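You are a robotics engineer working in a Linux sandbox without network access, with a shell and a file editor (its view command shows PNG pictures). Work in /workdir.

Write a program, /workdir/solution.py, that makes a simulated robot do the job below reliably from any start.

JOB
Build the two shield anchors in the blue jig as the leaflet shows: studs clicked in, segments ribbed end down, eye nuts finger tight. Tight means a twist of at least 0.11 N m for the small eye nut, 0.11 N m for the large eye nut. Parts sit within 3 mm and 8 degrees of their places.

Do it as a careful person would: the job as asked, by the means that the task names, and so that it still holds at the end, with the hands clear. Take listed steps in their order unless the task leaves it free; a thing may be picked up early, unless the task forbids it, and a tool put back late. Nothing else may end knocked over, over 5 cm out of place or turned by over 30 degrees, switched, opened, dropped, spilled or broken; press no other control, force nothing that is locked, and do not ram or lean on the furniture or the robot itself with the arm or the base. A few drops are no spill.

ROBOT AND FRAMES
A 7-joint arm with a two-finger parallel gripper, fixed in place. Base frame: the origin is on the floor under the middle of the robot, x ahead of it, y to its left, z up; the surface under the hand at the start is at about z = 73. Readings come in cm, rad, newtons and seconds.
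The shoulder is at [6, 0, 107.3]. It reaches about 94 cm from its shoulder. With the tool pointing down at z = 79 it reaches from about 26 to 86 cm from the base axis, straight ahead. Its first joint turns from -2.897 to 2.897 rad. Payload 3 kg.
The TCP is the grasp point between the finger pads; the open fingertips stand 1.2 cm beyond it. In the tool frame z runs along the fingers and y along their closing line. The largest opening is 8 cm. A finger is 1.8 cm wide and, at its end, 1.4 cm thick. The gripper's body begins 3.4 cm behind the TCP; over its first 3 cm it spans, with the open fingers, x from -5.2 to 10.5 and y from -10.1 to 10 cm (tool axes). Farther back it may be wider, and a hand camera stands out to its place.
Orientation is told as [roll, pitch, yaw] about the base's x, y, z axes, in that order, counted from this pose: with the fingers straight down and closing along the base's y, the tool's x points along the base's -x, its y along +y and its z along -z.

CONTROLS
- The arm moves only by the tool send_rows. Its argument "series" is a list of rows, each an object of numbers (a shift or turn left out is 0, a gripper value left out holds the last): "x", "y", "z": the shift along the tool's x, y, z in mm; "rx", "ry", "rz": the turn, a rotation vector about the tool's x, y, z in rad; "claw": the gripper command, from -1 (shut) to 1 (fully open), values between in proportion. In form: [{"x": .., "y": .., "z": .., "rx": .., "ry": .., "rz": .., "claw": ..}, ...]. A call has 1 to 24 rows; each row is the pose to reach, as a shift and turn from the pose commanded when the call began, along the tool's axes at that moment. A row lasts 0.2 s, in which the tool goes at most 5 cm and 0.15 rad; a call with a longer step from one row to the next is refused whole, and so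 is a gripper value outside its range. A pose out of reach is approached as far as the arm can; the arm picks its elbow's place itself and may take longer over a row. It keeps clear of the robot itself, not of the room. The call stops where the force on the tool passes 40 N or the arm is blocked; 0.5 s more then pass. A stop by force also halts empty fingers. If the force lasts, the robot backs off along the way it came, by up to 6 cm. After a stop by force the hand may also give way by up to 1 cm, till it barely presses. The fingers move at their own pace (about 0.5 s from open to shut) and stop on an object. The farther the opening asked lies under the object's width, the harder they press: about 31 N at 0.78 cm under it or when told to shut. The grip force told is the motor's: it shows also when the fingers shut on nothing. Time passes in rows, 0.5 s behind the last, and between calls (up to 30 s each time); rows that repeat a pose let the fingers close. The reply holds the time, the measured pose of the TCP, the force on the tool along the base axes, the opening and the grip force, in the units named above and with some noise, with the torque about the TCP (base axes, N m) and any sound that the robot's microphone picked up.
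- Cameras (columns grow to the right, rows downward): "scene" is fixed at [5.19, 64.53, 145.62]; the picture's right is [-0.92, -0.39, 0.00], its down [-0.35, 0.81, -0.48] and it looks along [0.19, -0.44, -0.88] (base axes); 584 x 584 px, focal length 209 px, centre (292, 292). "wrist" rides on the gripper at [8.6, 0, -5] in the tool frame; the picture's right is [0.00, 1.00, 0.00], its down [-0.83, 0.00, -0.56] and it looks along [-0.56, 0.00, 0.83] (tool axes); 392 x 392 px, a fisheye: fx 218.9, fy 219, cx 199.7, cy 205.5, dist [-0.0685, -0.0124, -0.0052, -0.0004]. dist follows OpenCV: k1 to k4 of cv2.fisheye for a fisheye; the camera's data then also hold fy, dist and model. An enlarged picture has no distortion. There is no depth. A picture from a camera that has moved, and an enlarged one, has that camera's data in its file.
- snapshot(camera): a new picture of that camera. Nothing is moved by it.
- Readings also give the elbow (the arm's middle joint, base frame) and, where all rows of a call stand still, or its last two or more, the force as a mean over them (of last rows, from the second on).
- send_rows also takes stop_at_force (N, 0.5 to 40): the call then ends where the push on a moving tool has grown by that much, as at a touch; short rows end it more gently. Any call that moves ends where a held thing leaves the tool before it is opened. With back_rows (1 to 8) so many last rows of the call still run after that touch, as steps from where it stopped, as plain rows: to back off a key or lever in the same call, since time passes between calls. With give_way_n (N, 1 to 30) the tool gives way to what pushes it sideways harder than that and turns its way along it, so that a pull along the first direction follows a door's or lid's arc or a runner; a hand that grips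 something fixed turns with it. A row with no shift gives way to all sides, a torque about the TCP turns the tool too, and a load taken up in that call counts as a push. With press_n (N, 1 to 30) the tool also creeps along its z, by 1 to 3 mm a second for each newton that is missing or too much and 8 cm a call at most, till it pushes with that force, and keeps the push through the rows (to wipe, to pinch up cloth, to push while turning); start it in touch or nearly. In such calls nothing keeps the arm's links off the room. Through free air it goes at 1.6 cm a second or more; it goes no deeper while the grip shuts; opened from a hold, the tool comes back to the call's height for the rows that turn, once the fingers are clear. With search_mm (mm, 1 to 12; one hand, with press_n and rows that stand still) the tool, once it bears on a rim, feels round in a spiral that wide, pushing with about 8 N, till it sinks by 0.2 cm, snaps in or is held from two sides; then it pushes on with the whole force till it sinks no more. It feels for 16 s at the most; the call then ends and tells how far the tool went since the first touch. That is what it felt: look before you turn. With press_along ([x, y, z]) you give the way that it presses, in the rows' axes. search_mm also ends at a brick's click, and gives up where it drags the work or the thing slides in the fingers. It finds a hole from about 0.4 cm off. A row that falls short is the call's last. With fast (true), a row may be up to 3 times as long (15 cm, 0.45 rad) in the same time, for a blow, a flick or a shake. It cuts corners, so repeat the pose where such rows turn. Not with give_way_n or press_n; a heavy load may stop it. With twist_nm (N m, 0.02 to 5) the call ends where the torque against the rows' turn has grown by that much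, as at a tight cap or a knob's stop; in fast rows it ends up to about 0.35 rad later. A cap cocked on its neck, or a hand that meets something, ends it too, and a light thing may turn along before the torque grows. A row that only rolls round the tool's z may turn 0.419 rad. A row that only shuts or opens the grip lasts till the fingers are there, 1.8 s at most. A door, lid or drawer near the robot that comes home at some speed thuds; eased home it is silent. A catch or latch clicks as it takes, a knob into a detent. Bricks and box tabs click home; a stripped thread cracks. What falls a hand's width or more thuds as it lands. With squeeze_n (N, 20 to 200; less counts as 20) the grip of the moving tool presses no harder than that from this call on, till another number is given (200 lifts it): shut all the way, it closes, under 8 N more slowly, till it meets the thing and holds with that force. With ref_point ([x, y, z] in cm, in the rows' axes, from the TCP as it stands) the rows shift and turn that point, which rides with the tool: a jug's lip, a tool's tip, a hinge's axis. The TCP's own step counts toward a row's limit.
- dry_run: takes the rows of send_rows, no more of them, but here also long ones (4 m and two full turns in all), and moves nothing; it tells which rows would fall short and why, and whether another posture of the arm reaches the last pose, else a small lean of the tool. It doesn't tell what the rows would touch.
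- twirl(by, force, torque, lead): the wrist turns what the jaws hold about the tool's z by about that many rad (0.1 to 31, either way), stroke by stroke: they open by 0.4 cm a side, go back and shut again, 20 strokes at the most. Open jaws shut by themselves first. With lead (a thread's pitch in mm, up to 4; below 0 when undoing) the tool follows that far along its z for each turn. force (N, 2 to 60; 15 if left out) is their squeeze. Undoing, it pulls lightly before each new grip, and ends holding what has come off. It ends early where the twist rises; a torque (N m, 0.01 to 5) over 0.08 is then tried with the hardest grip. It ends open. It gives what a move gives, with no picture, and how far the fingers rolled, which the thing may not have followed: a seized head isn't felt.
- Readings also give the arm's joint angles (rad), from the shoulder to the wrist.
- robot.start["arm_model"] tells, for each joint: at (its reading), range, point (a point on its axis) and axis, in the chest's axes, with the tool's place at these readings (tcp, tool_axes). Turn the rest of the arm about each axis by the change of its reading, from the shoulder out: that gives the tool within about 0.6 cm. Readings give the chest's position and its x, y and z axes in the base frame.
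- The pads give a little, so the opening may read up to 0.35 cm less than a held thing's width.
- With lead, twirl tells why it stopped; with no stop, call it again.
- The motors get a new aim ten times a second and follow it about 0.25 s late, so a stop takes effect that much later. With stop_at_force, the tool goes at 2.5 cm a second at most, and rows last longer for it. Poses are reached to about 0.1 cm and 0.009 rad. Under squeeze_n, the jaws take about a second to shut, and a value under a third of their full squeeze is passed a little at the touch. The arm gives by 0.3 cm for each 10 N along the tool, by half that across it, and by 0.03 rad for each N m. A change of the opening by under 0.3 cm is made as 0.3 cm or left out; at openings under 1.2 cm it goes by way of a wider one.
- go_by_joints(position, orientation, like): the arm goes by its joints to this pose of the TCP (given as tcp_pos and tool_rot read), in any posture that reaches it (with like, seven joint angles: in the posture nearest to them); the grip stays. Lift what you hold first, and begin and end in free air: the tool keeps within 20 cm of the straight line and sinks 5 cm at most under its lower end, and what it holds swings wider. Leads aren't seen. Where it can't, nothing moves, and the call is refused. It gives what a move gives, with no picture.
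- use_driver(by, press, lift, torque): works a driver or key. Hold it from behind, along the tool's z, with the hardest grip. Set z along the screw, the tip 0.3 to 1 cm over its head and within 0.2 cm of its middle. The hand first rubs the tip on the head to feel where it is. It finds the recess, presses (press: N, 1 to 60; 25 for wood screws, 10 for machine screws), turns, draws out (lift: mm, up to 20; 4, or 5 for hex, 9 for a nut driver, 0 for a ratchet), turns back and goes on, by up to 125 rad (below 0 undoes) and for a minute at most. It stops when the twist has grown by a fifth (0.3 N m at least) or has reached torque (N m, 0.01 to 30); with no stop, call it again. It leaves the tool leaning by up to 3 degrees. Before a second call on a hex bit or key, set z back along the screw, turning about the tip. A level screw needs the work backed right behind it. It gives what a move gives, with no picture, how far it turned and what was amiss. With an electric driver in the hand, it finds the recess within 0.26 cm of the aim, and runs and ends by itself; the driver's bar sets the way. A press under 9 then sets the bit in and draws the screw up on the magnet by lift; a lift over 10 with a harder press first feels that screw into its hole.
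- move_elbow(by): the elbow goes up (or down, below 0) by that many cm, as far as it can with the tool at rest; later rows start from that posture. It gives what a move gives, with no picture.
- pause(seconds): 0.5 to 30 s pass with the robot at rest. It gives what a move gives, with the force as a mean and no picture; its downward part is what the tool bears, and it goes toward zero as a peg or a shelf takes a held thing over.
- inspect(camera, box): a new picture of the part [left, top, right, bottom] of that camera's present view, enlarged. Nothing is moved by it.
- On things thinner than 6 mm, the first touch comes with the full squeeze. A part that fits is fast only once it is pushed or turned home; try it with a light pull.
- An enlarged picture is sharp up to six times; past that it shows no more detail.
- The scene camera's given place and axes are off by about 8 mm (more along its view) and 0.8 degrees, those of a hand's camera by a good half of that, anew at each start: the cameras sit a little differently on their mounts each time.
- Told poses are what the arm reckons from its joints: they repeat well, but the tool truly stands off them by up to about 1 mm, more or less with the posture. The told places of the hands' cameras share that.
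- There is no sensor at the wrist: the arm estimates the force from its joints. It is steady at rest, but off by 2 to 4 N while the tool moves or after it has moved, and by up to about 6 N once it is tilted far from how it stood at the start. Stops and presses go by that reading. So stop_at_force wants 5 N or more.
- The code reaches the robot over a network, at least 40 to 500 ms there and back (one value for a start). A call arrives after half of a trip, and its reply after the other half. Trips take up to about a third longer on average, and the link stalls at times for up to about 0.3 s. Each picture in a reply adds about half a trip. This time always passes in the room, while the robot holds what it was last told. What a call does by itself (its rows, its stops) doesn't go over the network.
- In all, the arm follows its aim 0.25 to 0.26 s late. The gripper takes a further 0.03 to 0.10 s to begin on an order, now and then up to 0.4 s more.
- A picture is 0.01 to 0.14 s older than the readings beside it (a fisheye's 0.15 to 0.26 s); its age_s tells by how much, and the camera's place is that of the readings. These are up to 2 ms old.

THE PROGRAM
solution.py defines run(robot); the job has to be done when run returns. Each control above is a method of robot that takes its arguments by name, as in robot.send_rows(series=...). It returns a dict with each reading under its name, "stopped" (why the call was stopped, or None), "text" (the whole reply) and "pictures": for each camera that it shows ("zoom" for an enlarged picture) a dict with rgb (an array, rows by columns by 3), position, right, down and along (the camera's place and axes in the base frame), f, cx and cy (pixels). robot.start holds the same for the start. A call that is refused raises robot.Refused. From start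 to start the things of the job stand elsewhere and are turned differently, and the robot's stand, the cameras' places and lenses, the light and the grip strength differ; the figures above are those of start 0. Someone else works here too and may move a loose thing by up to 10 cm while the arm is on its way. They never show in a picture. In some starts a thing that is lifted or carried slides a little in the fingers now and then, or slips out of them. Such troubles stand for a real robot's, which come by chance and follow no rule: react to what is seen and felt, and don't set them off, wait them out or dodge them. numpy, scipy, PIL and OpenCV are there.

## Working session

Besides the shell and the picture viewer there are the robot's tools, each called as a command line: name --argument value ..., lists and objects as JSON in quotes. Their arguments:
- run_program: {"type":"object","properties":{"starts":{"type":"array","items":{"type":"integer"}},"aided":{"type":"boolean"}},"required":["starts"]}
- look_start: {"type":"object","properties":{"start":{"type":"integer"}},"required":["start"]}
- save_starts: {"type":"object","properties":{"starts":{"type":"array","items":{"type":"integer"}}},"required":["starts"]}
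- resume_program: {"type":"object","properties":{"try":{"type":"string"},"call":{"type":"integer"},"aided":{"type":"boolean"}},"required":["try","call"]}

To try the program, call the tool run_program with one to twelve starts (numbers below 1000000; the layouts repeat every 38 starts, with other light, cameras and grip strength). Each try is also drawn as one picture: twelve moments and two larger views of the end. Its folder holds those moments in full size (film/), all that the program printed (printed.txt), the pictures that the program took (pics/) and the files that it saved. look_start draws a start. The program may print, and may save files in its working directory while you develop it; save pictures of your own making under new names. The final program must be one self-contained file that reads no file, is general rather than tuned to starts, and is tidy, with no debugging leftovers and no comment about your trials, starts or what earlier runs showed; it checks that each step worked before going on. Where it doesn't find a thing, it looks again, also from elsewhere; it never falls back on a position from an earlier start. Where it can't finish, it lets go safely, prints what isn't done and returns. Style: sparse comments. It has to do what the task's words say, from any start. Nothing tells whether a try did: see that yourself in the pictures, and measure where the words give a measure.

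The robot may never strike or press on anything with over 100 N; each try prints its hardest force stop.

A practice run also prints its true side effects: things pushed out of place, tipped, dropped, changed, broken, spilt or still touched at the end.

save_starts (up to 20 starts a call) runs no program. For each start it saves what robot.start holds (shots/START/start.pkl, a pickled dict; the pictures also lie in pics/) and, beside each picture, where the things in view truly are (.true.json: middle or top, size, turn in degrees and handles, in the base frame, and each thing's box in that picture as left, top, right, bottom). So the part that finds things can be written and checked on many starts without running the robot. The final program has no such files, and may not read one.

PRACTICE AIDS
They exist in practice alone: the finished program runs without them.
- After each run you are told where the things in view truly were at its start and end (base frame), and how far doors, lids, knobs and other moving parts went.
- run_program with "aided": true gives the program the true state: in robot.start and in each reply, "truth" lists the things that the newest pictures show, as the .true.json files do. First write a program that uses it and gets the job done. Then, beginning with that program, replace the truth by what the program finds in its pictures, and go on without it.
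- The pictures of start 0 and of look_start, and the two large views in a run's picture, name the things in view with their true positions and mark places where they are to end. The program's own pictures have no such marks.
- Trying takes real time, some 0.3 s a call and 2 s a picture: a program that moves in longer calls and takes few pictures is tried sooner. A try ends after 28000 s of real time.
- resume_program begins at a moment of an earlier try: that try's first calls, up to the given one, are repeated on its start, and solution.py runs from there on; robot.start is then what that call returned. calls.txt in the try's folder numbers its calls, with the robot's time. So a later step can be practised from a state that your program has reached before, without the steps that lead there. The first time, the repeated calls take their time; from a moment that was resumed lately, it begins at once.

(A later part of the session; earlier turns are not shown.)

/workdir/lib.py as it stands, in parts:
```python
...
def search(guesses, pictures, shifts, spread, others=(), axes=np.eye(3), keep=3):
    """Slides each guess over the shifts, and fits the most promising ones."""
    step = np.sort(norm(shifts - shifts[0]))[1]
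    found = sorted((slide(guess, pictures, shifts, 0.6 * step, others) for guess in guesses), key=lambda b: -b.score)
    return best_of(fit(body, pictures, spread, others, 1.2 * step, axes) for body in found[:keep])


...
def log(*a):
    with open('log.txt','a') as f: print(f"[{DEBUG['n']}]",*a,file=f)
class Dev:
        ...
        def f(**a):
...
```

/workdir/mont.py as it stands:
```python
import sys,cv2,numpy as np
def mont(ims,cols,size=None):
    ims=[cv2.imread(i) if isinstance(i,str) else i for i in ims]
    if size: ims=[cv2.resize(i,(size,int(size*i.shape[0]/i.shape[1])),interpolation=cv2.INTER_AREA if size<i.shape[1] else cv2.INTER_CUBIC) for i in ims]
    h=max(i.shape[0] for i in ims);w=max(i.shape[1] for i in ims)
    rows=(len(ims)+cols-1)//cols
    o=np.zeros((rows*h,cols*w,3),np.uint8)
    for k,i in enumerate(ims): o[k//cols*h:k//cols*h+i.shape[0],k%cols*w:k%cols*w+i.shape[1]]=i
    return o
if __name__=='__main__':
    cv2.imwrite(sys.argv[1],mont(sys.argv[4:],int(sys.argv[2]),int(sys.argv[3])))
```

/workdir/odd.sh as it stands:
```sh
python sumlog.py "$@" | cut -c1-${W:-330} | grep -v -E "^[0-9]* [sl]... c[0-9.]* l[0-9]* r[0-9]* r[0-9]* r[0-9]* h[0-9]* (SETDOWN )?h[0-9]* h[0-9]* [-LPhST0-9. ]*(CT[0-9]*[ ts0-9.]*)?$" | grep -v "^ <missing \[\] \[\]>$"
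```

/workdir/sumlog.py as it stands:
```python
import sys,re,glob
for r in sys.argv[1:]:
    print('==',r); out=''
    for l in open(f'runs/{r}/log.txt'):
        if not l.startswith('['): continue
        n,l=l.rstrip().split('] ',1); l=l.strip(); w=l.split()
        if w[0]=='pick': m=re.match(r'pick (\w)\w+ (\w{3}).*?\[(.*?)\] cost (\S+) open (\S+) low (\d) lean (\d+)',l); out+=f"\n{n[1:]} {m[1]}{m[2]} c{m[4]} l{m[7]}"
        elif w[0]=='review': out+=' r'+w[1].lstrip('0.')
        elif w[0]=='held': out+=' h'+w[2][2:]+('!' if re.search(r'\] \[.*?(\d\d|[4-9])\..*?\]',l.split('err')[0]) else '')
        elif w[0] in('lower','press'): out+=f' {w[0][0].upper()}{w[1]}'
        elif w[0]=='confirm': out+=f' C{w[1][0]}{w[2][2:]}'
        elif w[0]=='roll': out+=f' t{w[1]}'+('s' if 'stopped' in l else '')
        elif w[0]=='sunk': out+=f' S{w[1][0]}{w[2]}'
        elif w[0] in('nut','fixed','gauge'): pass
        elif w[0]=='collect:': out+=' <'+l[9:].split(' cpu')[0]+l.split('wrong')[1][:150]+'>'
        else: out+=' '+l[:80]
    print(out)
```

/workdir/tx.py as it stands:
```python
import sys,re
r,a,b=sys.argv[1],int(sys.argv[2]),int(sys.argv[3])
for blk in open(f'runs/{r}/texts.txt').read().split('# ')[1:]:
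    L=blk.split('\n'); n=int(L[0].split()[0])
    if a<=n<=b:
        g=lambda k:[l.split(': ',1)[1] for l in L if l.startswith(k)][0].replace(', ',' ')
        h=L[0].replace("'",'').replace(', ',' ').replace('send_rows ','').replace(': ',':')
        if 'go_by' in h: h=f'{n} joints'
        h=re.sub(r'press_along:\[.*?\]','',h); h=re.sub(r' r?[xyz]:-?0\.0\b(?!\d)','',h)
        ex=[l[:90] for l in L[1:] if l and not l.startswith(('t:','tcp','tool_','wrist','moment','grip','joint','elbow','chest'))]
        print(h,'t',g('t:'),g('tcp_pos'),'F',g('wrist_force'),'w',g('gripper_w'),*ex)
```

```bash
cd /workdir && awk -F'[][]' '$2>=350 && $2<400' runs/043_start33/log.txt | cut -c1-190; python tx.py 043_start33 368 380 | cut -c1-230; echo; awk -F'[][]' '$2>=240 && $2<530' runs/043_start14/log.txt | grep -v "review 0" | cut -c1-170; echo; python tx.py 043_start15 774 787 | cut -c1-200; tail -8 runs/043_start15/calls.txt; grep -A8 "^# 77[89]\|^# 78[0-7]" runs/043_start15/texts.txt | grep "joint angles\|^#" | cut -c1-330
```

```text
[350]   lower -0.24 from [-0.05  0.06  0.86] to [ 0.05 -0.01] [ 0. -1.  0.]  ['heard: thud']
[353] pick large stud [-28.5  -5.    2.1] cost 2.0 open 4.0 low 0 lean 2
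[357]   review 0.68 0.68 [ 0.28 -0.07  0.11] err[0.07 0.04 0.17] tilt 94/92
[359]   review 0.62 0.67 [-0.09 -0.02 -0.01] err[-0.02  0.02  0.15] tilt 93/92
[363]   review 0.63 0.58 [-0.02  0.01 -0.03] err[-0.03  0.03  0.13] tilt 93/92
[367]   held w1.92 0.62 (wide 0.66) [0.09 0.   0.09] [0. 0. 0.] err[-0.02  0.04  0.03] tilt 93/92
[372]   held w1.92 0.65 (wide 0.65) [-0.47 -0.02  0.16] [-0.  1. -0.] err[-0.01  0.05 -0.03] tilt 0/1
[374]   held w1.92 0.55 (wide 0.59) [ 0.01  0.01 -0.02] [-0. -0. -0.] err[ 0.01  0.03 -0.07] tilt 0/1
[377]   lower 0.13 from [-0.09  0.03  3.85] to [-0.03 -0.03] [-1.  3. -3.] stopped in row 21: the force on the tool changed b []
[378]   press 0.01 from [-0.03 -0.03  0.12] to [-0.16  0.07] [-7.  0. 15.]  ['heard: snap']
[393]   gauge False 
[393]   confirm False 0.17 [ 6.41 -0.22  1.4 ] err[-1.64 -0.7  -0.16] tilt 0/16
[393] RECOVER the large stud isn't in its place
368 joints t 603.9 [24.52 51.15 96.17] F [-0.5 1.7 -5.0] w 1.92
369 joints t 606.2 [34.42 41.22 94.78] F [-2.5 1.3 -4.9] w 1.92
370 joints t 608.6 [54.36 28.55 102.7] F [0.0 2.6 -4.1] w 1.92
371 joints t 609.9 [54.45 28.55 97.61] F [-1.1 4.1 -4.1] w 1.92
373 {rows:6 last:{x:-94.285 y:0.022 z:-0.304 ry:-0.01}}  t 612.5 [54.35 28.4 88.21] F [0.4 4.5 -3.7] w 1.92
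375 {rows:3 last:{x:-7.696 y:-0.175 z:0.354 rx:-0.002 ry:0.003 rz:0.001}}  t 614.5 [54.36 28.44 87.45] F [-0.5 2.3 -5.0] w 1.92
376 {rows:3 last:{x:-6.104 y:-0.169 z:-0.096 rx:-0.002 ry:0.002 rz:0.001}}  t 615.9 [54.28 28.48 86.88] F [-0.2 3.2 -3.5] w 1.92
377 {stop_at_force:7 rows:21 last:{x:-41.459 y:0.657 z:0.101 rx:0.007 ry:-0.005 rz:0.001}}  t 621.1 [54.31 28.43 83.16] F [-0.9 3.2 -2.6] w 1.92 stopped in row 21: the force on the tool changed by as much as was asked; the command
378 {press_n:18  rows:5 last:{x:0.0}}  t 622.9 [54.26 28.54 83.04] F [-7.3 0.1 15.4] w 1.92 mean force: [-5.64, 0.8, 12.38] heard: snap
379 {rows:1 last:{x:0.0 claw:-0.12}}  t 624.9 [54.26 28.54 83.04] F [-1.6 0.6 -1.5] w 3.54 mean force: [-1.66, 0.58, -1.49]
380 {rows:4 last:{x:0.0 z:-45.0}}  t 626.5 [53.15 24.04 82.49] F [-0.5 3.9 -0.1] w 3.54

[241]   held w1.48 0.63 (wide 0.63) [ 0.28 -0.02  1.89] [ 0. -2.  0.] err[ 0.06 -0.21  0.37] tilt 2/0
[243]   FORCED DROP [-8.  0. 28.]
[245] RECOVER the small stud slipped out
[318] collect: missing [] cpu 32 settles 22 wrong [] [('small stud', 0.69, [31.7, 33.1, 74.8], 91)]
[318] pick small stud [-12.5  -8.3   1.8] cost 6.2 open 3.6 low 0 lean 20
[331]   held w1.74 0.59 (wide 0.61) [-0.06 -0.07  0.01] [ 0.  2. -0.] err[-0.09  0.05  0.01] tilt 90/89
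[331]   SETDOWN
[333]   held w1.74 0.70 (wide 0.60) [-0.03 -0.06  0.03] [ 0.  0. -1.] err[-0.05 -0.12 -0.03] tilt 93/92
[335]   held w1.72 0.69 (wide 0.69) [ 0.   -0.01  0.02] [-0. -0.  0.] err[ 0.04 -0.13  0.02] tilt 93/92
[338]   lower 0.12 from [ 0.06 -0.01  0.75] to [0.01 0.12] [1. 0. 6.]  ['heard: thud']
[341] pick small stud [28.5 13.   1. ] cost 2.8 open 3.6 low 0 lean 2
[354]   held w1.81 0.66 (wide 0.68) [ 0.03 -0.13  0.04] [ 0.  0. -0.] err[ 0.01 -0.04  0.05] tilt 92/92
[357]   held w1.81 0.73 (wide 0.73) [-0.02 -0.03  0.01] [-0. -0.  0.] err[0.07 0.01 0.08] tilt 0/0
[359]   held w1.81 0.69 (wide 0.69) [-0.01  0.01  0.  ] [ 0. -0. -0.] err[0.03 0.01 0.06] tilt 0/0
[362]   lower 0.13 from [ 0.02 -0.06  3.8 ] to [ 0.04 -0.01] [1. 3. 0.] stopped in row 21: the force on the tool changed b []
[363]   press 0.01 from [ 0.04 -0.01  0.13] to [0.01 0.06] [-3. -0. 17.]  ['heard: snap']
[379]   gauge True [-0.029 -0.018  0.001]
[379]   confirm True 0.69 [-6.49  0.04  1.4 ] err[0.09 0.07 0.02] tilt 0/0
[379] pick large stud [38.2  2.2  7.1] cost 0.0 open 4.0 low 0 lean 0
[393]   held w1.96 0.70 (wide 0.75) [-0.15  0.   -0.01] [-0. -0. -0.] err[-0.07 -0.04  0.11] tilt 0/0
[395]   held w1.96 0.70 (wide 0.72) [-0.04  0.01  0.02] [-0.  0. -0.] err[-0.01 -0.02  0.04] tilt 0/0
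[397]   held w1.96 0.71 (wide 0.72) [-0.01  0.01  0.02] [-0.  0. -0.] err[ 0.05 -0.06  0.04] tilt 0/0
[400]   lower 0.16 from [-0.    0.06  3.78] to [-0.02 -0.04] [ 2. -0. -1.] stopped in row 21: the force on the tool changed b []
[401]   press 0.13 from [-0.02 -0.04  0.16] to [0.01 0.02] [-1. -2. 15.]  []
[402]   press 0.04 from [0.01 0.02 0.13] to [-0.07  0.02] [-5. -1. 20.]  ['heard: snap']
[418]   gauge True [-0.001 -0.016  0.   ]
[418]   confirm True 0.75 [6.5  0.01 1.4 ] err[ 0.06 -0.06 -0.03] tilt 0/0
[418] pick small segment [-23.5  -1.9   4.6] cost 0.9 open 3.5 low 0 lean 0
[432]   held w2.20 0.64 (wide 0.65) [-0.   -0.02  0.02] [ 0. -0.  0.] err[0.05 0.03 0.01] tilt 0/1
[433]   FORCED DROP [-11.  -0.  24.]
[435] RECOVER the small segment slipped out
[500] collect: missing [] cpu 48 settles 43 wrong [] [('small segment', 0.92, [20.2, 51.0, 77.6], 0), ('small segment', 0.9, [24.3, 48.1, 77.6], 0), ('small segment', 0.7
[500] pick small segment [-14.3  -1.    2.8] cost 2.5 open 4.3 low 0 lean 2
[514]   held w2.14 0.64 (wide 0.65) [-0.06 -0.04 -0.05] [-0. -0.  1.] err[ 0.08 -0.01 -0.  ] tilt 73/72
[519]   held w2.13 0.70 (wide 0.70) [0.02 0.02 0.18] [ 0.  3. -1.] err[ 0.05 -0.04 -0.06] tilt 3/4
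[521]   held w2.14 0.63 (wide 0.63) [ 0.01  0.   -0.  ] [-0.  0. -0.] err[ 0.02 -0.04 -0.07] tilt 0/1
[525]   lower 1.87 from [ 0.2  -0.11  2.26] to [ 0.07 -0.02] [ 0.  0. -1.] stopped in row 5: the force on the tool changed by ['heard: thud']
[526]   press 1.89 from [ 0.07 -0.02  1.87] to [ 0.8  -0.57] [2. 3. 6.]  ['heard: thud']
[529]   held w2.16 0.64 (wide 0.64) [0.62 0.1  0.71] [-0. 15. -2.] err[ 0.1  -0.66  0.25] tilt 15/5

775 {rows:3 last:{x:0.05 y:0.521 z:7.841 rx:-0.001 ry:0.002}}  t 1220.3 [18.93 57.27 76.87] F [2.0 -0.7 1.0] w 3.74
776 {rows:3 last:{x:0.165 y:-0.477 z:6.051 rx:-0.001 ry:0.002 rz:-0.002}}  t 1221.7 [19.04 57.25 76.27] F [1.1 -0.3 0.6] w 3.74
777 {stop_at_force:7 rows:6 last:{x:-0.592 y:0.427 z:11.037 rx:-0.001 ry:0.002 rz:-0.002}}  t 1224.1 [18.93 57.26 75.4] F [1.3 -0.5 2.6] w 3.74 stopped in row 6: the force on the tool changed by as mu
778 {rows:1 last:{x:0.0 claw:0.335}}  t 1225.3 [18.93 57.27 75.4] F [1.3 -0.2 2.0] w 5.36 mean force: [1.33, -0.24, 2.02]
779 {rows:4 last:{x:0.0 z:-45.0}}  t 1227.0 [18.9 57.27 79.89] F [1.5 0.0 1.9] w 5.36
780 {rows:4 last:{x:1.519 y:-0.976 z:-108.472}}  t 1228.7 [18.87 57.26 90.68] F [1.3 -0.6 1.5] w 5.36
782 joints t 1232.8 [17.24 56.72 85.76] F [0.3 -0.4 1.1] w 5.36
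784 joints t 1234.6 [18.03 56.79 86.86] F [0.3 0.9 1.3] w 5.36
786 {rows:2 last:{x:-13.567 y:-4.876 z:-43.648}}  t 1236.2 [17.98 56.77 91.44] F [1.7 -0.1 0.3] w 5.36
787 joints t 1239.6 [42.85 41.42 109.15] F [1.0 -0.3 0.6] w 5.36
777 1224.1 s send_rows
778 1225.3 s send_rows
779 1227.0 s send_rows
780 1228.7 s send_rows
781 1232.8 s go_by_joints
782 1234.6 s go_by_joints
783 1236.2 s send_rows
784 1239.6 s go_by_joints
# 778 send_rows {'rows': 1, 'last': {'x': 0.0, 'y': 0.0, 'z': 0.0, 'rx': 0.0, 'ry': 0.0, 'rz': 0.0, 'claw': 0.335}} 
# 779 send_rows {'rows': 4, 'last': {'x': 0.0, 'y': 0.0, 'z': -45.0, 'rx': 0.0, 'ry': 0.0, 'rz': 0.0}} 
joint angles: [1.374, 0.557, -0.021, 2.063, -0.007, 0.527, -0.738]
# 780 send_rows {'rows': 4, 'last': {'x': 1.519, 'y': -0.976, 'z': -108.472, 'rx': 0.0, 'ry': 0.0, 'rz': 0.0}} 
joint angles: [1.354, 0.335, -0.002, 2.073, -0.023, 0.738, -0.731]
# 782 go_by_joints {'position': [17.225846286266577, 56.72819257635147, 85.71177569409392], 'orientation': [-0.09939656048669387, -0.12642701344477136, 1.4473715665192524], 'like': [1.901503130989664, 0.43457280049799907, -0.4928298772063829, 2.2089339539603428, 0.24067393310683421, 0.42905820125115546, -0.19316789102956303]} 
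joint angles: [1.861, 0.424, -0.454, 2.213, 0.195, 0.419, -0.157]
# 784 go_by_joints {'position': [17.999605658458954, 56.787831615065684, 86.87301786429195], 'orientation': [-0.11125749736063073, -0.29961447794246876, 1.12864562152193], 'like': [2.1752546964844957, 0.48435920074699856, -0.7382448158095744, 2.2769009309405144, 0.3725108996602513, 0.2745873018767332, 0.07574816345565545]} 
joint angles: [2.142, 0.469, -0.71, 2.279, 0.325, 0.271, 0.113]
# 786 send_rows {'rows': 2, 'last': {'x': -13.567, 'y': -4.876, 'z': -43.648, 'rx': 0.0, 'ry': 0.0, 'rz': 0.0}} 
joint angles: [2.257, 0.374, -0.848, 2.288, 0.208, 0.361, 0.182]
# 787 go_by_joints {'position': [42.85418890872435, 41.4406578402237, 109.10384849375751], 'orientation': [0.0, 0.17453292519943298, 0.8421074864009568], 'like': [0.8452448904668286, 0.11137027433175303, -0.0019119594654945378, 1.844091915225207, 0.00035165711766760115, 1.3605831738093428, 0.001483276898565314]} 
joint angles: [0.888, 0.11, -0.047, 1.845, 0.007, 1.361, -0.007]
```

```bash
cd /workdir && python tx.py 043_start33 380 392 | cut -c1-200;  W=330 bash odd.sh 043_start11 | sed 's/missing \[\] \[\] //g; s/RECOVER the/R:/g' | sed -n '5,14p';  W=400 bash odd.sh 043_start28 | sed 's/missing \[\] \[\] //g; s/RECOVER the/R:/g' | tail -9; cat > tmp/m.py <<'E'
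import sys,glob,cv2
from mont import mont
ims=[]
for a in sys.argv[2:]:
    r,lo,hi=a.split(':')
    ims+=[cv2.imread(f) for f in sorted(glob.glob(f'runs/{r}/d/*.png')) if int(lo)<=int(f.split('/')[-1][:4])<=int(hi)]
print(len(ims)); cv2.imwrite('tmp/a.png',mont([cv2.resize(i,(250,250),interpolation=cv2.INTER_AREA) for i in ims],int(sys.argv[1]),None))
E
python tmp/m.py 5 043_start33:372:393 043_start14:322:379
```

```text
380 {rows:4 last:{x:0.0 z:-45.0}}  t 626.5 [53.15 24.04 82.49] F [-0.5 3.9 -0.1] w 3.54
381 {rows:3 last:{x:76.607 y:0.035 z:-0.826}}  t 628.0 [53.19 24.15 90.17] F [-1.8 4.3 -2.4] w 3.54
382 joints t 631.7 [54.49 28.98 91.04] F [-1.0 0.4 -0.3] w 3.54 heard: pop
383 {rows:1 last:{x:0.0 claw:1.0}}  t 633.1 [54.49 28.97 91.04] F [-1.0 0.4 -0.3] w 8.01 mean force: [-0.99, 0.49, -0.3]
385 joints t 636.8 [54.48 28.98 91.02] F [-1.2 1.3 -0.1] w 8.01
386 {rows:1 last:{x:0.0 claw:1.0}}  t 637.9 [54.48 28.98 91.03] F [-1.0 1.2 -0.1] w 8.01 mean force: [-1.04, 1.12, -0.1]
388 joints t 641.4 [54.45 28.96 91.03] F [-0.7 1.8 -1.7] w 8.01
389 {rows:1 last:{x:0.0 claw:1.0}}  t 642.5 [54.45 28.96 91.03] F [-0.7 1.7 -1.7] w 8.01 mean force: [-0.7, 1.81, -1.71]
391 joints t 646.1 [54.44 28.99 91.02] F [-0.6 0.4 -1.3] w 8.01
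392 {rows:1 last:{x:0.0 claw:1.0}}  t 647.2 [54.44 28.99 91.02] F [-0.5 0.4 -1.3] w 8.01 mean force: [-0.59, 0.44, -1.34]
707 sban c0.0 l0 r75 r46 rLOST R: small band has moved <[('small band', 0.88, [9.2, 52.7, 73.5], 0)]>
726 sban c0.2 l8 r67 r69 r62 h67 FORCED DROP [-28.  -8.  18.] R: small band slipped out <[('small band', 0.89, [14.0, 51.8, 74.4], 0)]>
781 lban c0.1 l0 r68 r71 r65 h66 FORCED DROP [ 2. -4. 18.] R: large band slipped out <[('large band', 0.72, [37.5, 31.9, 74.3], 29)]>
806 lban c4.3 l20 r70 REPLAN
809 lban c1.6 l16 r67 r69 r64 h70 h71 h71 L1.82 L1.63 P-0.35 h72 ST-1.68 L-0.35 CF28 R: large band isn't in its place <missing ['large band'] [] []> lodged large band 0.73 [6.27 0.07 9.45] err[-0.09  0.06  0.03] tilt 13/167
901 lban c0.7 l5 r77 r78 r73 h71 h70 h70 L1.89 L-0.01 h68 ST-1.30 L-0.36 CF30 R: large band isn't in its place <missing ['large band'] [] []> lodged large band 0.76 [6.33 0.16 9.38] err[ 0.02  0.1  -0.04] tilt 11/169
992 lban c0.7 l4 r75 r75 r74 h71 h71 h71 L1.87 L0.04 h67 ST-1.24 L-0.38 CF27 R: large band isn't in its place <missing ['large band'] [] []> lodged large band 0.77 [6.28 0.11 9.36] err[ 0.04  0.09 -0.06] tilt 13/167
1087 lban c1.4 l9 r73 r73 r75 h71 h72 h73 L1.90 L0.01 h69 ST-1.29 L-0.32 CF29 R: large band isn't in its place <missing ['large band'] [] []> lodged large band 0.76 [6.4  0.05 9.44] err[-0.01 -0.01  0.02] tilt 10/169
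1180 lban c0.4 l3 r71 r73 r73 h65 h67 h69 L1.92 L0.02 h70 ST-1.30 L-0.43 CF23 R: large band isn't in its place <missing ['large band'] [] []> lodged large band 0.76 [6.28 0.11 9.36] err[-0.05 -0.02  0.04] tilt 14/166
1272 lban c1.6 l2 r75 r77 r73 h71 h70 h71 L1.92 L-0.01 h67 ST-1.30 L-0.24 h71 ST-0.86 CF25 R: large band isn't in its place <missing ['large band'] [] []> lodged large band 0.76 [6.37 0.12 9.37] err[ 0.    0.05 -0.05] tilt 11/168
1226 lban c1.5 l23 rLOST R: large band has moved <missing ['large band'] [] []> lodged large band 0.44 [6.49 0.05 6.3 ] err[ 11.5  -63.52  77.85] tilt 11/90 <missing ['large band'] []> <missing [] []>
1549 lban c3.3 l41 rLOST R: large band has moved <missing ['large band'] [] []> lodged large band 0.43 [6.58 0.19 6.45] err[ 11.57 -63.56  77.96] tilt 25/90 <missing [] []>
1746 lban c2.3 l21 r47 REPLAN
1749 lban c2.2 l15 r60 r42 r47 REPLAN
1758 lban c4.7 l23 rLOST R: large band has moved <missing ['large band'] [] []> lodged large band 0.43 [6.57 0.24 6.52] err[ 11.59 -63.54  78.01] tilt 28/90 <missing ['large band'] []> <missing [] []>
2078 lban c4.5 l43 rLOST R: large band has moved <missing ['large band'] [] []> lodged large band 0.43 [6.58 0.24 6.5 ] err[ 11.59 -63.54  77.99] tilt 28/90 <missing ['large band'] []> <missing [] []>
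2407 lban c1.5 l22 r72 REPLAN
2410 lban c2.5 l20 rLOST R: large band has moved <missing ['large band'] [] []> lodged large band 0.41 [6.41 0.14 6.59] err[ 11.57 -63.55  78.1 ] tilt 25/90 <missing ['large band'] []> <missing [] []>
2726 lban c1.7 l15 rLOST R: large band has moved <missing ['large band'] [] []> lodged large band 0.40 [6.54 0.06 6.39] err[ 11.52 -63.59  77.93] tilt 15/90 <missing ['large band'] []> <missing ['large band'] []> <missing ['large band'] []> EXC Traceback (most recent call last):
15
```

View /workdir/tmp/a.png

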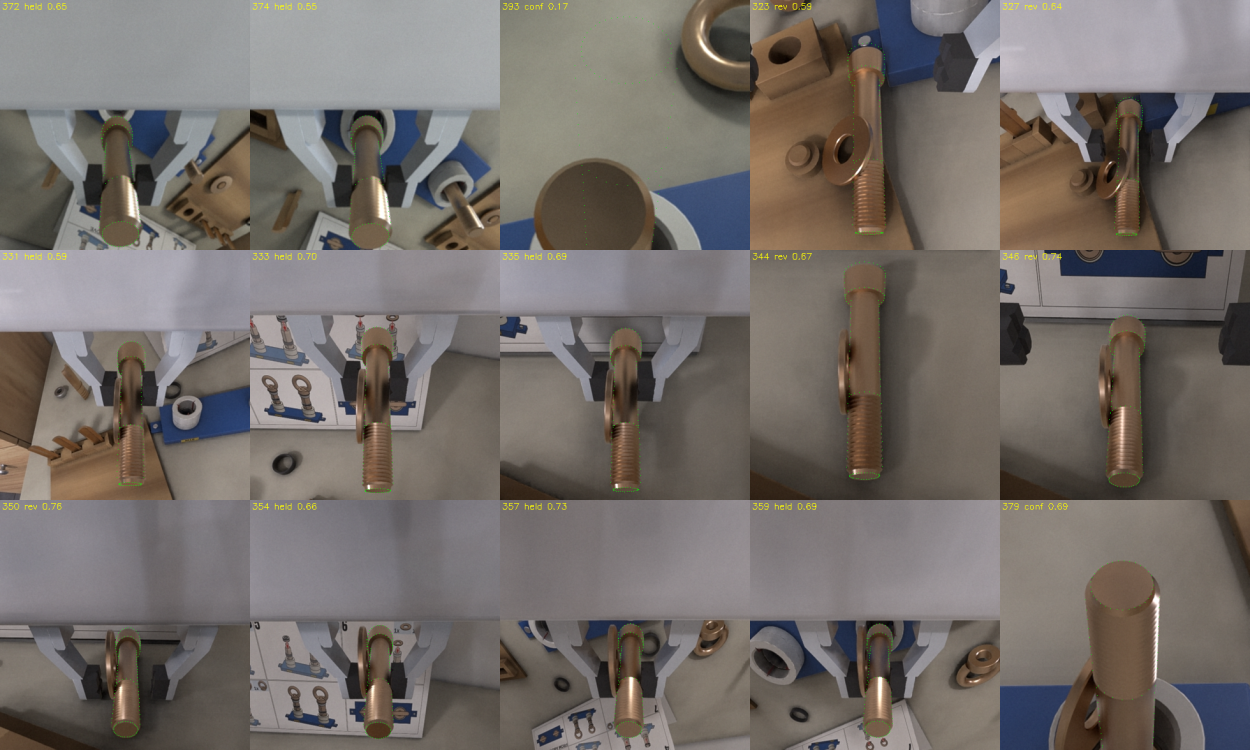

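```bash
cd /workdir && python sumlog.py 043_start11 | sed -n '8,16p' | cut -c1-200;  python sumlog.py 043_start28 | sed 's/missing \[\] \[\] //g; s/RECOVER the/R:/g' | head -20 | cut -c1-170; python - <<'E'
import glob,cv2
from mont import mont
F=[f for f in sorted(glob.glob('runs/043_start11/d/*.png')) if (n:=int(f.split('/')[-1][:4]))>540 and n<850 and ('conf' in f or n>808)]
cv2.imwrite('tmp/a.png',mont([cv2.resize(cv2.imread(f),(250,250),interpolation=cv2.INTER_AREA) for f in F],5,None))
E
```

```text
426 lstu c1.9 l17 r75 r70 r74 h70 h76 h73 L0.21 P0.20 P0.18 P0.10 CT67
464 sseg c0.9 l0 r56 r56 r71 h65 h60 h66 L-0.01 CT70
494 sseg c0.9 l0 r47 r43 r73 h71 h72 h67 L1.20 CT66
524 sseg c0.9 l0 r52 r55 r71 h66 h66 h70 L1.06 CT72
552 lseg c0.0 l0 r59 r60 r76 h64 h68 h68 L0.07 CT75
581 lseg c0.1 l0 r47 r50 r63 h64 h67 h67 L1.22 CT62
610 lseg c1.6 l15 r34 r36 r76 h77 FORCED DROP [ 4.  3. 25.] RECOVER the large segment slipped out <missing ['large segment'] [] []> lodged large segment 0.54 [ 5.65 -0.04  3.07] err[ 1.14 -1.14  0.02]
707 sban c0.0 l0 r75 r46 rLOST RECOVER the small band has moved <missing [] [] [('small band', 0.88, [9.2, 52.7, 73.5], 0)]>
726 sban c0.2 l8 r67 r69 r62 h67 FORCED DROP [-28.  -8.  18.] RECOVER the small band slipped out <missing [] [] [('small band', 0.89, [14.0, 51.8, 74.4], 0)]>
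== 043_start28
 <missing [] []>
151 sstu c0.0 l0 r65 r65 r58 h68 FORCED DROP [-9.  0. 26.] R: small stud slipped out <[('small stud', 0.68, [31.0, 53.3, 74.9], 93)]>
228 sseg c0.8 l0 r47 r53 r68 h62 SETDOWN h67 h61 L-0.03
251 sstu c4.0 l3 r63 r70 r67 h60 SETDOWN h64 h61 L0.15
274 sstu c2.4 l2 r65 r76 r72 h75 h69 h69 L0.21 P0.18 P0.00 CT67
315 lstu c0.0 l0 r63 r63 r68 h72 FORCED DROP [12.  0. 27.] R: large stud slipped out <missing ['large stud'] [] []> lodged large stud 0.30 [6.11 0.98 1.6 ] err[10.7  14.4
682 lstu c2.5 l33 r64 r71 r64 h73 h76 h73 L0.13 P0.09 P-0.15 CT66
723 sseg c0.4 l0 r47 r49 r64 h66 FORCED DROP [-6. -2. 24.] R: small segment slipped out <[('small segment', 0.93, [29.9, 64.1, 77.6], 0), ('small segment', 0.91, [27.0, 6
801 sseg c0.9 l0 r34 r44 r69 h66 h65 h67 L-0.04 CT69
829 sseg c1.8 l22 r44 r45 r67 h69 FORCED DROP [-22.   6.  24.] R: small segment slipped out <[('small segment', 0.77, [34.8, 41.3, 73.5], 92), ('small segment', 0.8, [48.
898 sseg c5.1 l32 r54 r53 r56 h62 SETDOWN h64 h65 L0.04
922 sseg c1.7 l2 r50 r49 r60 h70 SETDOWN h60 h60 L-0.03
949 sseg c0.1 l0 r47 r46 r71 h65 h70 h67 L1.24 CT63
977 seye c0.8 l1 r68 r71 r72 h64 SETDOWN h61 h65 L-0.02
1000 sseg c4.0 l29 r53 r54 r55 h59 SETDOWN h52 h50 L0.22
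1024 sseg c1.8 l2 r50 r53 r38 h67 SETDOWN h54 h63 L-0.02
1047 sseg c1.0 l8 r46 r47 r60 h58 h64 h71 L1.18 CT66
1075 lseg c0.0 l0 r52 r56 r69 h64 h66 h73 L0.06 CT64
1104 lseg c0.0 l0 r32 r45 r76 h71 h73 h66 L1.28 CT56
```

View /workdir/tmp/a.png

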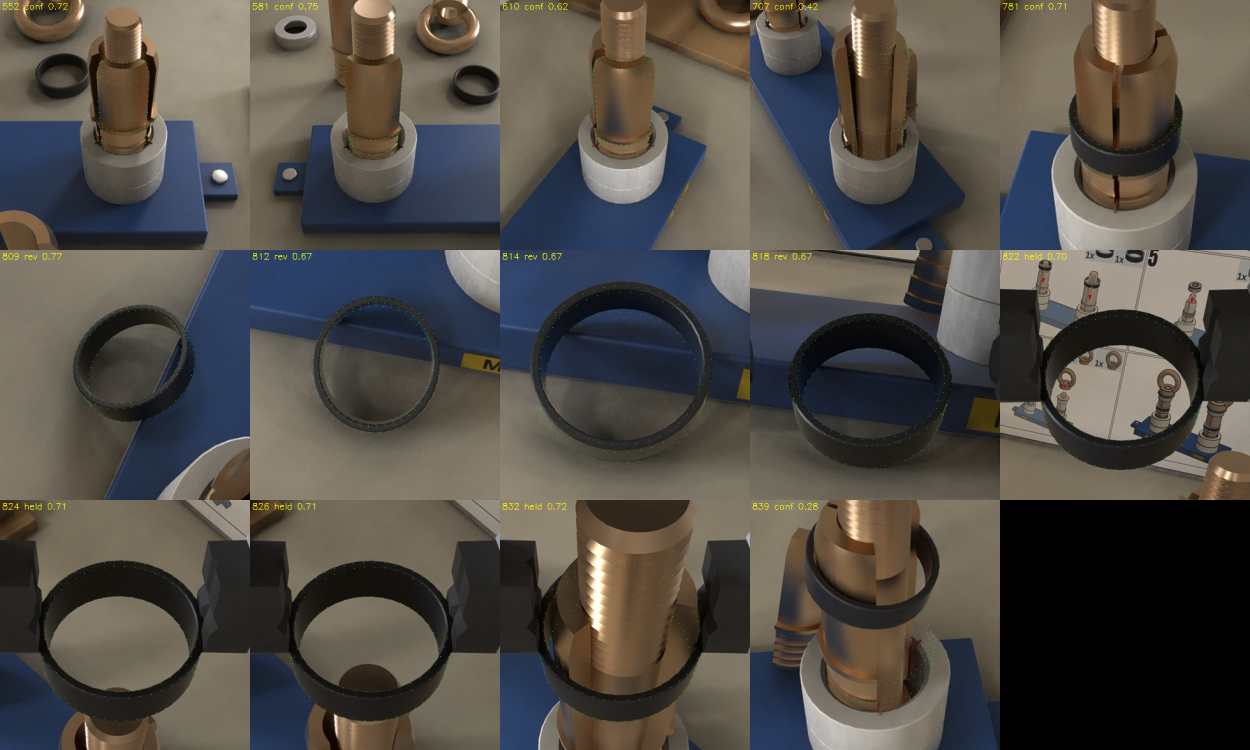

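```bash
cd /workdir && grep -n "^SEEN\|^STILL\|SURE =\|SURE," src/*.py | head -3; python - <<'E'
import glob,re,collections,numpy as np
C=collections.defaultdict(list); L=[]
for f in sorted(glob.glob('runs/03[5-9]*/log.txt')+glob.glob('runs/04*/log.txt')):
    k=None
    for l in open(f):
        if m:=re.search(r'\] pick \w+ (\w+)',l): k=m[1]
        if m:=re.search(r'confirm (\w+) (\S+)',l): C[k,m[1]].append(float(m[2]))
        if m:=re.search(r'lodged (\w+ \w+)( nut)? (\S+) (.*)',l):
            if float(m[3])>.45: L.append((f[5:-8],m[1],m[3],m[4][:70]))
for k,v in sorted(C.items(),key=str): print(k,len(v),np.sort(v)[:9],np.median(v),max(v))
for l in L:
    if not('043_start11' in l[0] and 'band' in l[1]): print(*l)
E
grep -h -A1 "RECOVER.*slipped" runs/043*/log.txt | grep -c "missing \[\]"; grep -A1 "RECOVER.*slipped" runs/04[13]*/log.txt | grep "missing \['" | cut -c1-90
```

```text
src/f_find.py:5:SURE, SEEN, STILL_THERE = 0.68, 0.54, 0.4
('band', 'False') 15 [0.22 0.22 0.22 0.23 0.23 0.24 0.25 0.26 0.27] 0.26 0.45
('band', 'True') 108 [0.49 0.53 0.53 0.54 0.57 0.57 0.58 0.6  0.61] 0.7 0.77
('eye', 'False') 2 [0.28 0.72] 0.5 0.72
('eye', 'True') 96 [0.63 0.63 0.63 0.65 0.65 0.65 0.66 0.67 0.67] 0.73 0.82
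('ferrule', 'True') 103 [0.6  0.61 0.61 0.62 0.63 0.63 0.63 0.64 0.64] 0.69 0.77
('segment', 'False') 4 [0.3  0.34 0.38 0.42] 0.36 0.42
('segment', 'True') 338 [0.42 0.5  0.52 0.52 0.52 0.52 0.53 0.54 0.54] 0.64 0.78
('stud', 'False') 1 [0.17] 0.17 0.17
('stud', 'True') 117 [0.56 0.57 0.58 0.58 0.6  0.61 0.61 0.61 0.62] 0.69 0.78
('washer', 'True') 100 [0.58 0.68 0.69 0.69 0.71 0.71 0.71 0.72 0.72] 0.76 0.8
035_start5 large segment 0.48 [ 0.58 -0.44  0.17] err[-0.98  1.3   0.16] tilt 4/3
035_start56 large segment 0.48 [ 0.5  -0.62  0.21] err[-0.96  1.16  0.27] tilt 4/3
035_start56 large segment 0.49 [-0.13  0.02  0.64] err[-2.09 -0.5   0.7 ] tilt 3/0
035_start56 large segment 0.51 [ 0.61 -0.72  0.02] err[-0.85  1.06  0.09] tilt 5/3
035_start56 large segment 0.50 [0.8  0.28 0.05] err[-1.17 -0.24  0.12] tilt 3/0
035_start56 large segment 0.46 [-0.06  0.    0.27] err[-2.02 -0.52  0.33] tilt 1/0
035_start56 large segment 0.48 [0.82 0.11 0.79] err[-1.14 -0.41  0.85] tilt 3/0
035_start56 large segment 0.49 [0.9  0.25 0.79] err[-1.06 -0.27  0.85] tilt 4/0
038_start19 small eye 0.74 [-0.01  0.03  0.58] err[-0.01  0.02 -0.09] tilt 1/0
038_start54 small segment 0.52 [-0.16 -0.6  -0.22] err[ 0.21  1.36 -0.18] tilt 179/3
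038_start54 small segment 0.51 [-0.04 -0.57  0.02] err[0.33 1.39 0.06] tilt 179/3
038_start54 small segment 0.51 [ 0.04 -0.57  0.01] err[0.4  1.38 0.05] tilt 179/3
038_start9 large band 0.59 [0.02 0.19 4.06] err[ 0.02 -0.12 -0.01] tilt 27/26
043_start11 large segment 0.54 [ 5.65 -0.04  3.07] err[ 1.14 -1.14  0.02] tilt 2/3
043_start14 small segment 0.60 [-5.43 -0.82  4.83] err[ 0.02  0.08 -0.02] tilt 10/11
043_start19 small segment 0.49 [-6.43 -0.25  2.92] err[ 1.68  0.33 -0.09] tilt 2/0
043_start19 small segment 0.52 [-6.45 -0.03 10.32] err[ 0.48  1.75 -0.04] tilt 178/0
043_start19 small segment 0.49 [-6.19 -0.01  3.19] err[0.57 1.68 0.18] tilt 3/0
043_start19 small segment 0.50 [-6.08 -0.66 10.36] err[ 0.38  0.97 -0.  ] tilt 178/0
043_start19 large segment 0.46 [ 6.89 -0.65  2.94] err[ 0.41  1.28 -0.06] tilt 1/0
043_start19 large segment 0.58 [ 7.68  0.42 11.23] err[-0.6   0.9  -0.33] tilt 177/0
71
runs/043_start11/log.txt-[699] collect: missing ['large segment'] cpu 149 settles 109 wron
runs/043_start14/log.txt-[1521] collect: missing ['small segment'] cpu 265 settles 269 wro
runs/043_start19/log.txt-[491] collect: missing ['small segment'] cpu 102 settles 87 wrong
runs/043_start19/log.txt-[990] collect: missing ['small segment'] cpu 600 settles 510 wron
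runs/043_start19/log.txt-[1509] collect: missing ['large segment'] cpu 747 settles 678 wro
runs/043_start20/log.txt-[1361] collect: missing ['large eye nut'] cpu 139 settles 104 wro
runs/043_start28/log.txt-[381] collect: missing ['large stud'] cpu 45 settles 46 wrong [] 
```

```bash
cd /workdir && cat src/d_vision.py
```

```text
# ---------------------------------------------------------------- pictures and model fitting

class Picture:
    BINS = 8
    OUTSIDE = 255

    def __init__(self, data, mount=Pose(), fingers=None):
        axes = np.array([data["right"], data["down"], data["along"]]).T
        self.told = Pose(data["position"], rot(rotvec(axes)))
        self.pose = self.told @ mount
        self.f, self.centre = data["f"], np.array([data["cx"], data["cy"]]) - 0.5
        self.fisheye = data["dist"] if data.get("model") == "fisheye" else None
        self.rgb = np.asarray(data["rgb"])
        self.size = np.array(self.rgb.shape[1::-1])
        self.fingers = fingers

    def pixels(self, points, pose=None):
        v = (pose or self.pose).local(points)
        if self.fisheye is None:
            return v[..., :2] / np.maximum(v[..., 2:], 0.1) * self.f + self.centre
        off = np.minimum(np.arctan2(norm(v[..., :2]), v[..., 2]), 1.4)
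        off = off * np.polyval([*self.fisheye[::-1], 1], off * off)
        return unit(v[..., :2]) * off[..., None] * self.f + self.centre

    def shows(self, points, border=4):
        pixels = self.pixels(points)
        return np.all((pixels > border) & (pixels < self.size - 1 - border), -1)

    def scale(self, point):
        return self.f / max(self.pose.local(point)[2], 1)

    @property
    @functools.lru_cache(24)
    def tones(self):
        """Log brightness and two log colour ratios."""
        smooth = cv2.GaussianBlur(self.rgb.astype('f4'), (0, 0), 0.8)
        tones = np.log(smooth + 25) @ np.float32([[0.3, 0.5, 0.2], [2, -2, 0], [0, 1.5, -1.5]]).T
        tones[..., 1:] = cv2.GaussianBlur(tones[..., 1:], (0, 0), 0.9)
        return tones

    @property
    @functools.lru_cache(1)
    def gradient(self):
        gx, gy = (cv2.Sobel(self.tones, -1, *order, scale=1 / 8) for order in ((1, 0), (0, 1)))
        a, b = np.sum(gx * gx - gy * gy, -1), 2 * np.sum(gx * gy, -1)
        return np.sqrt(np.hypot(a, b)), np.arctan2(b, a) / 2

    def grain(self):
        return max(float(np.percentile(self.gradient[0], 35)), 0.0025)

    def gaps(self):
        """For each edge direction, the distance to the nearest such edge in quarter pixels."""
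        strength, angle = self.gradient
        strength = np.maximum(strength - 0.5 * cv2.GaussianBlur(strength, (0, 0), 3), 0) / self.grain
        dx, dy = (np.int16(30 * strength * f(angle)) for f in (np.cos, np.sin))
        edge = cv2.Canny(dx, dy, 45, 110, L2gradient=True) > 0
        gaps = np.full((self.BINS, *edge.shape), self.OUTSIDE, np.uint8)
        for k in range(self.BINS):
            alike = edge & (np.cos(2 * (angle - k * np.pi / self.BINS)) > np.cos(42 * DEG))
            gap = cv2.distanceTransform(np.uint8(~alike), cv2.DIST_L2, 3)
            gaps[k, 2:-2, 2:-2] = 4 * np.minimum(gap, 63)[2:-2, 2:-2]
        return gaps

    def blank(self, bodies):
        """Keeps the edges of these bodies out of the votes. Base plates count as ground."""
        mask = np.zeros(self.rgb.shape[:2], np.uint8)
        for body in bodies:
            for solid in body.shape.solids[body.shape.kind in ("board", "jig"):]:
                points = body.pose(solid.surface(max(0.5, body.shape.reach / 10)))
                points = points[self.pose.local(points)[:, 2] > 2]
                if len(points):
                    cv2.fillConvexPoly(mask, cv2.convexHull(np.int32(self.pixels(points))), 1)
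        self.gaps[:, cv2.dilate(mask, np.ones((5, 5))) > 0] = self.OUTSIDE

    def clutter(self, points):
        """How strongly edges of differing directions meet at each point; masked where it isn't seen."""
        pixels, shown = self.pixels(points), self.shows(points, 6)
        scale = self.scale(points[shown].mean(0)) if shown.any() else 1
        strength, angle = self.gradient
        weight = np.clip(strength / self.grain / 3 - 1, 0, 2) * (self.gaps[0] != self.OUTSIDE)
        total, cos, sin = (cv2.GaussianBlur(weight * x, (0, 0), scale) for x in (1, np.cos(2 * angle), np.sin(2 * angle)))
        return np.ma.array(self.sample(total - np.hypot(cos, sin), pixels) * scale / 2,
                           mask=~shown | (self.sample(self.gaps[0], pixels) == self.OUTSIDE))

    def colour(self, body, others=()):
        """The body's brightness against the whole picture, and its warmth."""
        points = body.points[::len(body.shape.points) // 150 + 1]
        points = points[self.shows(points) & self.clear(points, [body, *others])]
        if not len(points):
            return None
        tones = np.median(self.sample(self.tones, self.pixels(points)[None])[0], axis=0)
        return tones[0] - np.median(self.tones[::8, ::8, 0]), tones[1] + tones[2]

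    def sample(self, image, pixels):
        return cv2.remap(image, np.float32(pixels), None, cv2.INTER_LINEAR, borderMode=cv2.BORDER_REPLICATE)

    def normals(self, points, tangents):
        along = unit(self.pixels(points + 0.01 * tangents) - self.pixels(points))
        return along[:, ::-1] * (1, -1)

    def clear(self, points, others):
        seen = np.ones(len(points), bool)
        for other in others:
            seen &= ~other.hides(points, self.pose.p, -0.06)
        if self.fingers:
            seen &= ~self.fingers.hides(points, self.pose.p, 0.04)
        return seen

    def outline(self, body, others=()):
        points, tangents = body.shape.edges(body.pose.local(self.pose.p))
        points, tangents = body.pose(points), tangents @ body.pose.R.T
        seen = self.clear(points, others)
        return points[seen], tangents[seen]

    def match(self, points, tangents, reach):
        """Pixels to the nearest good edge across each tangent, its quality, and pixels per cm of shift."""
        pixels, normals = self.pixels(points), self.normals(points, tangents)
        reach = max(2.0, reach * self.scale(points.mean(0)))
        steps = np.arange(-np.ceil(2 * reach) - 2, np.ceil(2 * reach) + 2.1, 0.5)
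        line = pixels[:, None] + normals[:, None] * steps[:, None]
        along = normals[:, None, ::-1] * (1, -1)
        profile = sum(self.sample(self.tones, line + k * along) for k in (-3, -1.5, 0, 1.5, 3)) / 5
        slope = norm(profile[:, 2:] - profile[:, :-2])
        left, mid, right, steps = slope[:, :-2], slope[:, 1:-1], slope[:, 2:], steps[2:-2]
        quality = ((mid > left) & (mid >= right)) * mid ** 2 / (mid ** 2 + (2.5 * self.grain) ** 2)
        best = np.argmax(quality * mid ** 0.3 * np.exp(-0.5 * (steps / reach) ** 2), 1)
        at = np.arange(len(best)), best
        offsets = steps[best] + np.clip(0.25 * (right - left)[at] / ((2 * mid - left - right)[at] + 1e-9), -1, 1)
        gain = np.stack([np.sum((self.pixels(points + 0.01 * e) - pixels) * normals, 1) for e in np.eye(3)], 1)
        return offsets, quality[at], gain * 100

    def votes(self, points, tangents, shifts, blur):
        """Edge support for the points at each shift, and how many of them lie in the picture."""
        normals = self.normals(points, tangents)
        bins = np.round(np.arctan2(normals[:, 1], normals[:, 0]) * self.BINS / np.pi).astype('i4') % self.BINS
        x, y, z = np.float32(self.pose.local(points)).T[:, None] + np.float32(shifts @ self.pose.R).T[..., None]
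        zoom = np.float32(self.f) / np.maximum(z, 1)
        width, height = map(int, self.size)
        cols = np.clip(x * zoom + np.float32(self.centre[0] + 0.5), 0, width - 1).astype('i4')
        rows = np.clip(y * zoom + np.float32(self.centre[1] + 0.5), 0, height - 1).astype('i4')
        gaps = self.gaps.take((bins * height + rows) * width + cols)
        sigma = 4 * max(1.0, blur * self.scale(points.mean(0)))
        worth = np.exp(-0.5 * (np.arange(256, dtype='f4') / np.float32(sigma)) ** 2)
        worth[self.OUTSIDE] = 0
        return worth.take(gaps).sum(1), np.sum(gaps != self.OUTSIDE, 1)


def grid(reach, step):
    axes = [np.arange(-round(r / step), round(r / step) + 1) * step for r in reach]
    return np.stack(np.meshgrid(*axes, indexing='ij'), -1).reshape(-1, len(reach))


def thin(points, tangents, count):
    keep = np.linspace(0, len(points) - 1, min(count, len(points))).astype(int)
    return points[keep], tangents[keep]


def slide(body, pictures, shifts, blur, others=(), count=90):
    """The body at the shift that the pictures' edges support best."""
    votes, seen = np.zeros(len(shifts)), np.full(len(shifts), 0.15 * count)
    for picture in pictures:
        points, tangents = picture.outline(body, others)
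        near = picture.shows(points, -norm(shifts).max() * picture.scale(body.middle))
        if near.sum() > 8:
            more = picture.votes(*thin(points[near], tangents[near], count), shifts, blur)
            votes, seen = votes + more[0], seen + more[1]
    best = np.argmax(votes / seen)
    return Body(body.shape, body.pose.shifted(shifts[best]), (votes / seen)[best])


def edge_rows(picture, points, tangents, reach):
    """Robustly weighted least-squares terms of the edges in one picture, and their agreement."""
    offsets, quality, gain = picture.match(points, tangents, reach)
    scale = picture.scale(points.mean(0))
    sigma = max(0.7, 0.5 * reach * scale)
    weight = np.sqrt(quality / (1 + (offsets / sigma) ** 2) * min(1, 50 / len(points))) / sigma
    agreement = quality * np.exp(-0.5 * (offsets / max(0.9, 0.02 * scale)) ** 2)
    return gain * weight[:, None], offsets * weight, agreement


def fit(body, pictures, spread, others=(), reach=0.25, axes=np.eye(3)):
    """Fits the pose to the edges. Spread is its prior error: shifts and turns along the given axes."""
    prior, pose = body.pose, body.pose
    frame = np.kron(np.eye(2), axes.T) / np.array(spread)[:, None]
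    slack = np.zeros((len(pictures), 3))
    stiffness = np.repeat([25.0] * (len(pictures) - 1) + [100.0], 3)
    for k, part in enumerate((1, 1, 0.6, 0.6, 0.35, 0.2, 0.1, 0.1)):
        if k % 3 == 0:
            outlines = [picture.outline(Body(body.shape, pose), others) for picture in pictures]
            outlines = [(pose.local(points), tangents @ pose.R) for points, tangents in outlines]
        middle = pose(body.shape.middle)
        rows = [np.c_[frame, np.zeros((6, slack.size))], np.c_[np.zeros((slack.size, 6)), np.diag(stiffness)]]
        goals = [frame @ np.r_[body.middle - middle, rotvec(prior.R @ pose.R.T)], -stiffness * slack.ravel()]
        agreement = [np.zeros(10)]
        for n, (picture, (points, tangents)) in enumerate(zip(pictures, outlines)):
            points, tangents = pose(points) + slack[n], tangents @ pose.R.T
            inside = picture.shows(points)
            if inside.sum() > 8:
                gain, offsets, agree = edge_rows(picture, points[inside], tangents[inside], max(reach * part, 0.03))
                rows.append(np.c_[gain, np.cross(points[inside] - middle, gain), np.kron(np.eye(len(slack))[n], gain)])
                goals.append(offsets)
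                agreement.append(agree)
        A, b = np.concatenate(rows), np.concatenate(goals)
        step = np.linalg.solve(A.T @ A, A.T @ b)
        pose = pose.turned(rot(step[3:6]), middle).shifted(step[:3])
        slack += step[6:].reshape(-1, 3)
    if body.shape.kind in ROUND:
        pose.R = turn_onto(prior.z, pose.z) @ prior.R
    return Body(body.shape, pose, np.concatenate(agreement).mean())


def best_of(bodies):
    return max(bodies, key=lambda body: body.score)


def calibrate(jig, jig_pictures, finger_pictures):
    """The wrist camera's true pose on its told one, and the jig, from views of the jig and the fingers."""
    targets = [(p, jig, 1.6) for p in jig_pictures]
    targets += [(p, Body(finger_edges(opening), p.fingers.pose), 1.2) for p, opening in finger_pictures]
    mount, pose, slack = Pose(), jig.pose, np.zeros((len(targets), 3))
    for picture, _ in finger_pictures:
        picture.fingers = None

    def placed(body):
        return Body(JIG, pose) if body is jig else body

    def adjust(terms):
        nonlocal mount, pose, slack
        spread = np.array([1.0] * 3 + [0.015] * 3 + [5, 5, 0.3, 0.002, 0.002, 0.1])
        stiffness = np.repeat([16.0 if body is jig else 60.0 for _, body, _ in targets], 3)
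        rows = [np.diag(np.r_[1 / spread, stiffness])]
        error = np.r_[mount.p, rotvec(mount.R), pose.p - jig.pose.p, rotvec(pose.R @ jig.pose.R.T)]
        trust = 1 / np.sqrt(1 + np.repeat(norm(slack), 3) ** 2 * (stiffness / 3) ** 2)
        rows[0][12:] *= trust[:, None]
        goals = [-np.r_[error / spread, stiffness * trust * slack.ravel()]]
        for n, ((picture, body, _), (points, gain, offsets)) in enumerate(zip(targets, terms)):
            turned = gain @ picture.pose.R
            of_jig = np.c_[gain, np.cross(points - pose.p, gain)] * (body is jig)
            rows.append(np.c_[-turned, -np.cross(picture.pose.local(points), turned), of_jig,
                              np.kron(np.eye(len(slack))[n], gain)])
            goals.append(offsets)
        A, b = np.concatenate(rows), np.concatenate(goals)
        step = np.linalg.solve(A.T @ A, A.T @ b)
        mount = mount @ Pose(step[:3], rot(step[3:6]))
        pose = pose.turned(rot(step[9:12])).shifted(step[6:9])
        slack = slack + step[12:].reshape(-1, 3)
        for picture, _, _ in targets:
            picture.pose = picture.told @ mount

    for wide in (1, 0.5, 0.2):
        for n, (picture, body, far) in enumerate(targets):
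            step = wide * far / 12
            shifts = grid((wide * far, wide * far, wide * far / 3), step) * (1, 1, 4)
            shifts = shifts @ turn_onto(EZ, body.pose.p - picture.pose.p).T
            slack[n] = slide(placed(body), [picture], shifts, step).pose.p - placed(body).pose.p
        for reach in (0.2, 0.15, 0.1, 0.06, 0.04, 0.03):
            terms, scores = [], []
            for n, (picture, body, _) in enumerate(targets):
                points, tangents = body.shape.edges(placed(body).pose.local(picture.pose.p))
                points, tangents = placed(body).pose(points) + slack[n], tangents @ placed(body).pose.R.T
                inside = picture.shows(points)
                gain, offsets, agreement = edge_rows(picture, points[inside], tangents[inside], reach)
                terms.append((points[inside], gain, offsets))
                scores.append(agreement.mean())
            adjust(terms)
    return mount, Body(JIG, pose, np.median(scores) * (np.median(norm(slack)) < 0.15))


def search(guesses, pictures, shifts, spread, others=(), axes=np.eye(3), keep=3):
    """Slides each guess over the shifts, and fits the most promising ones."""
    step = np.sort(norm(shifts - shifts[0]))[1]
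    found = sorted((slide(guess, pictures, shifts, 0.6 * step, others) for guess in guesses), key=lambda b: -b.score)
    return best_of(fit(body, pictures, spread, others, 1.2 * step, axes) for body in found[:keep])
```

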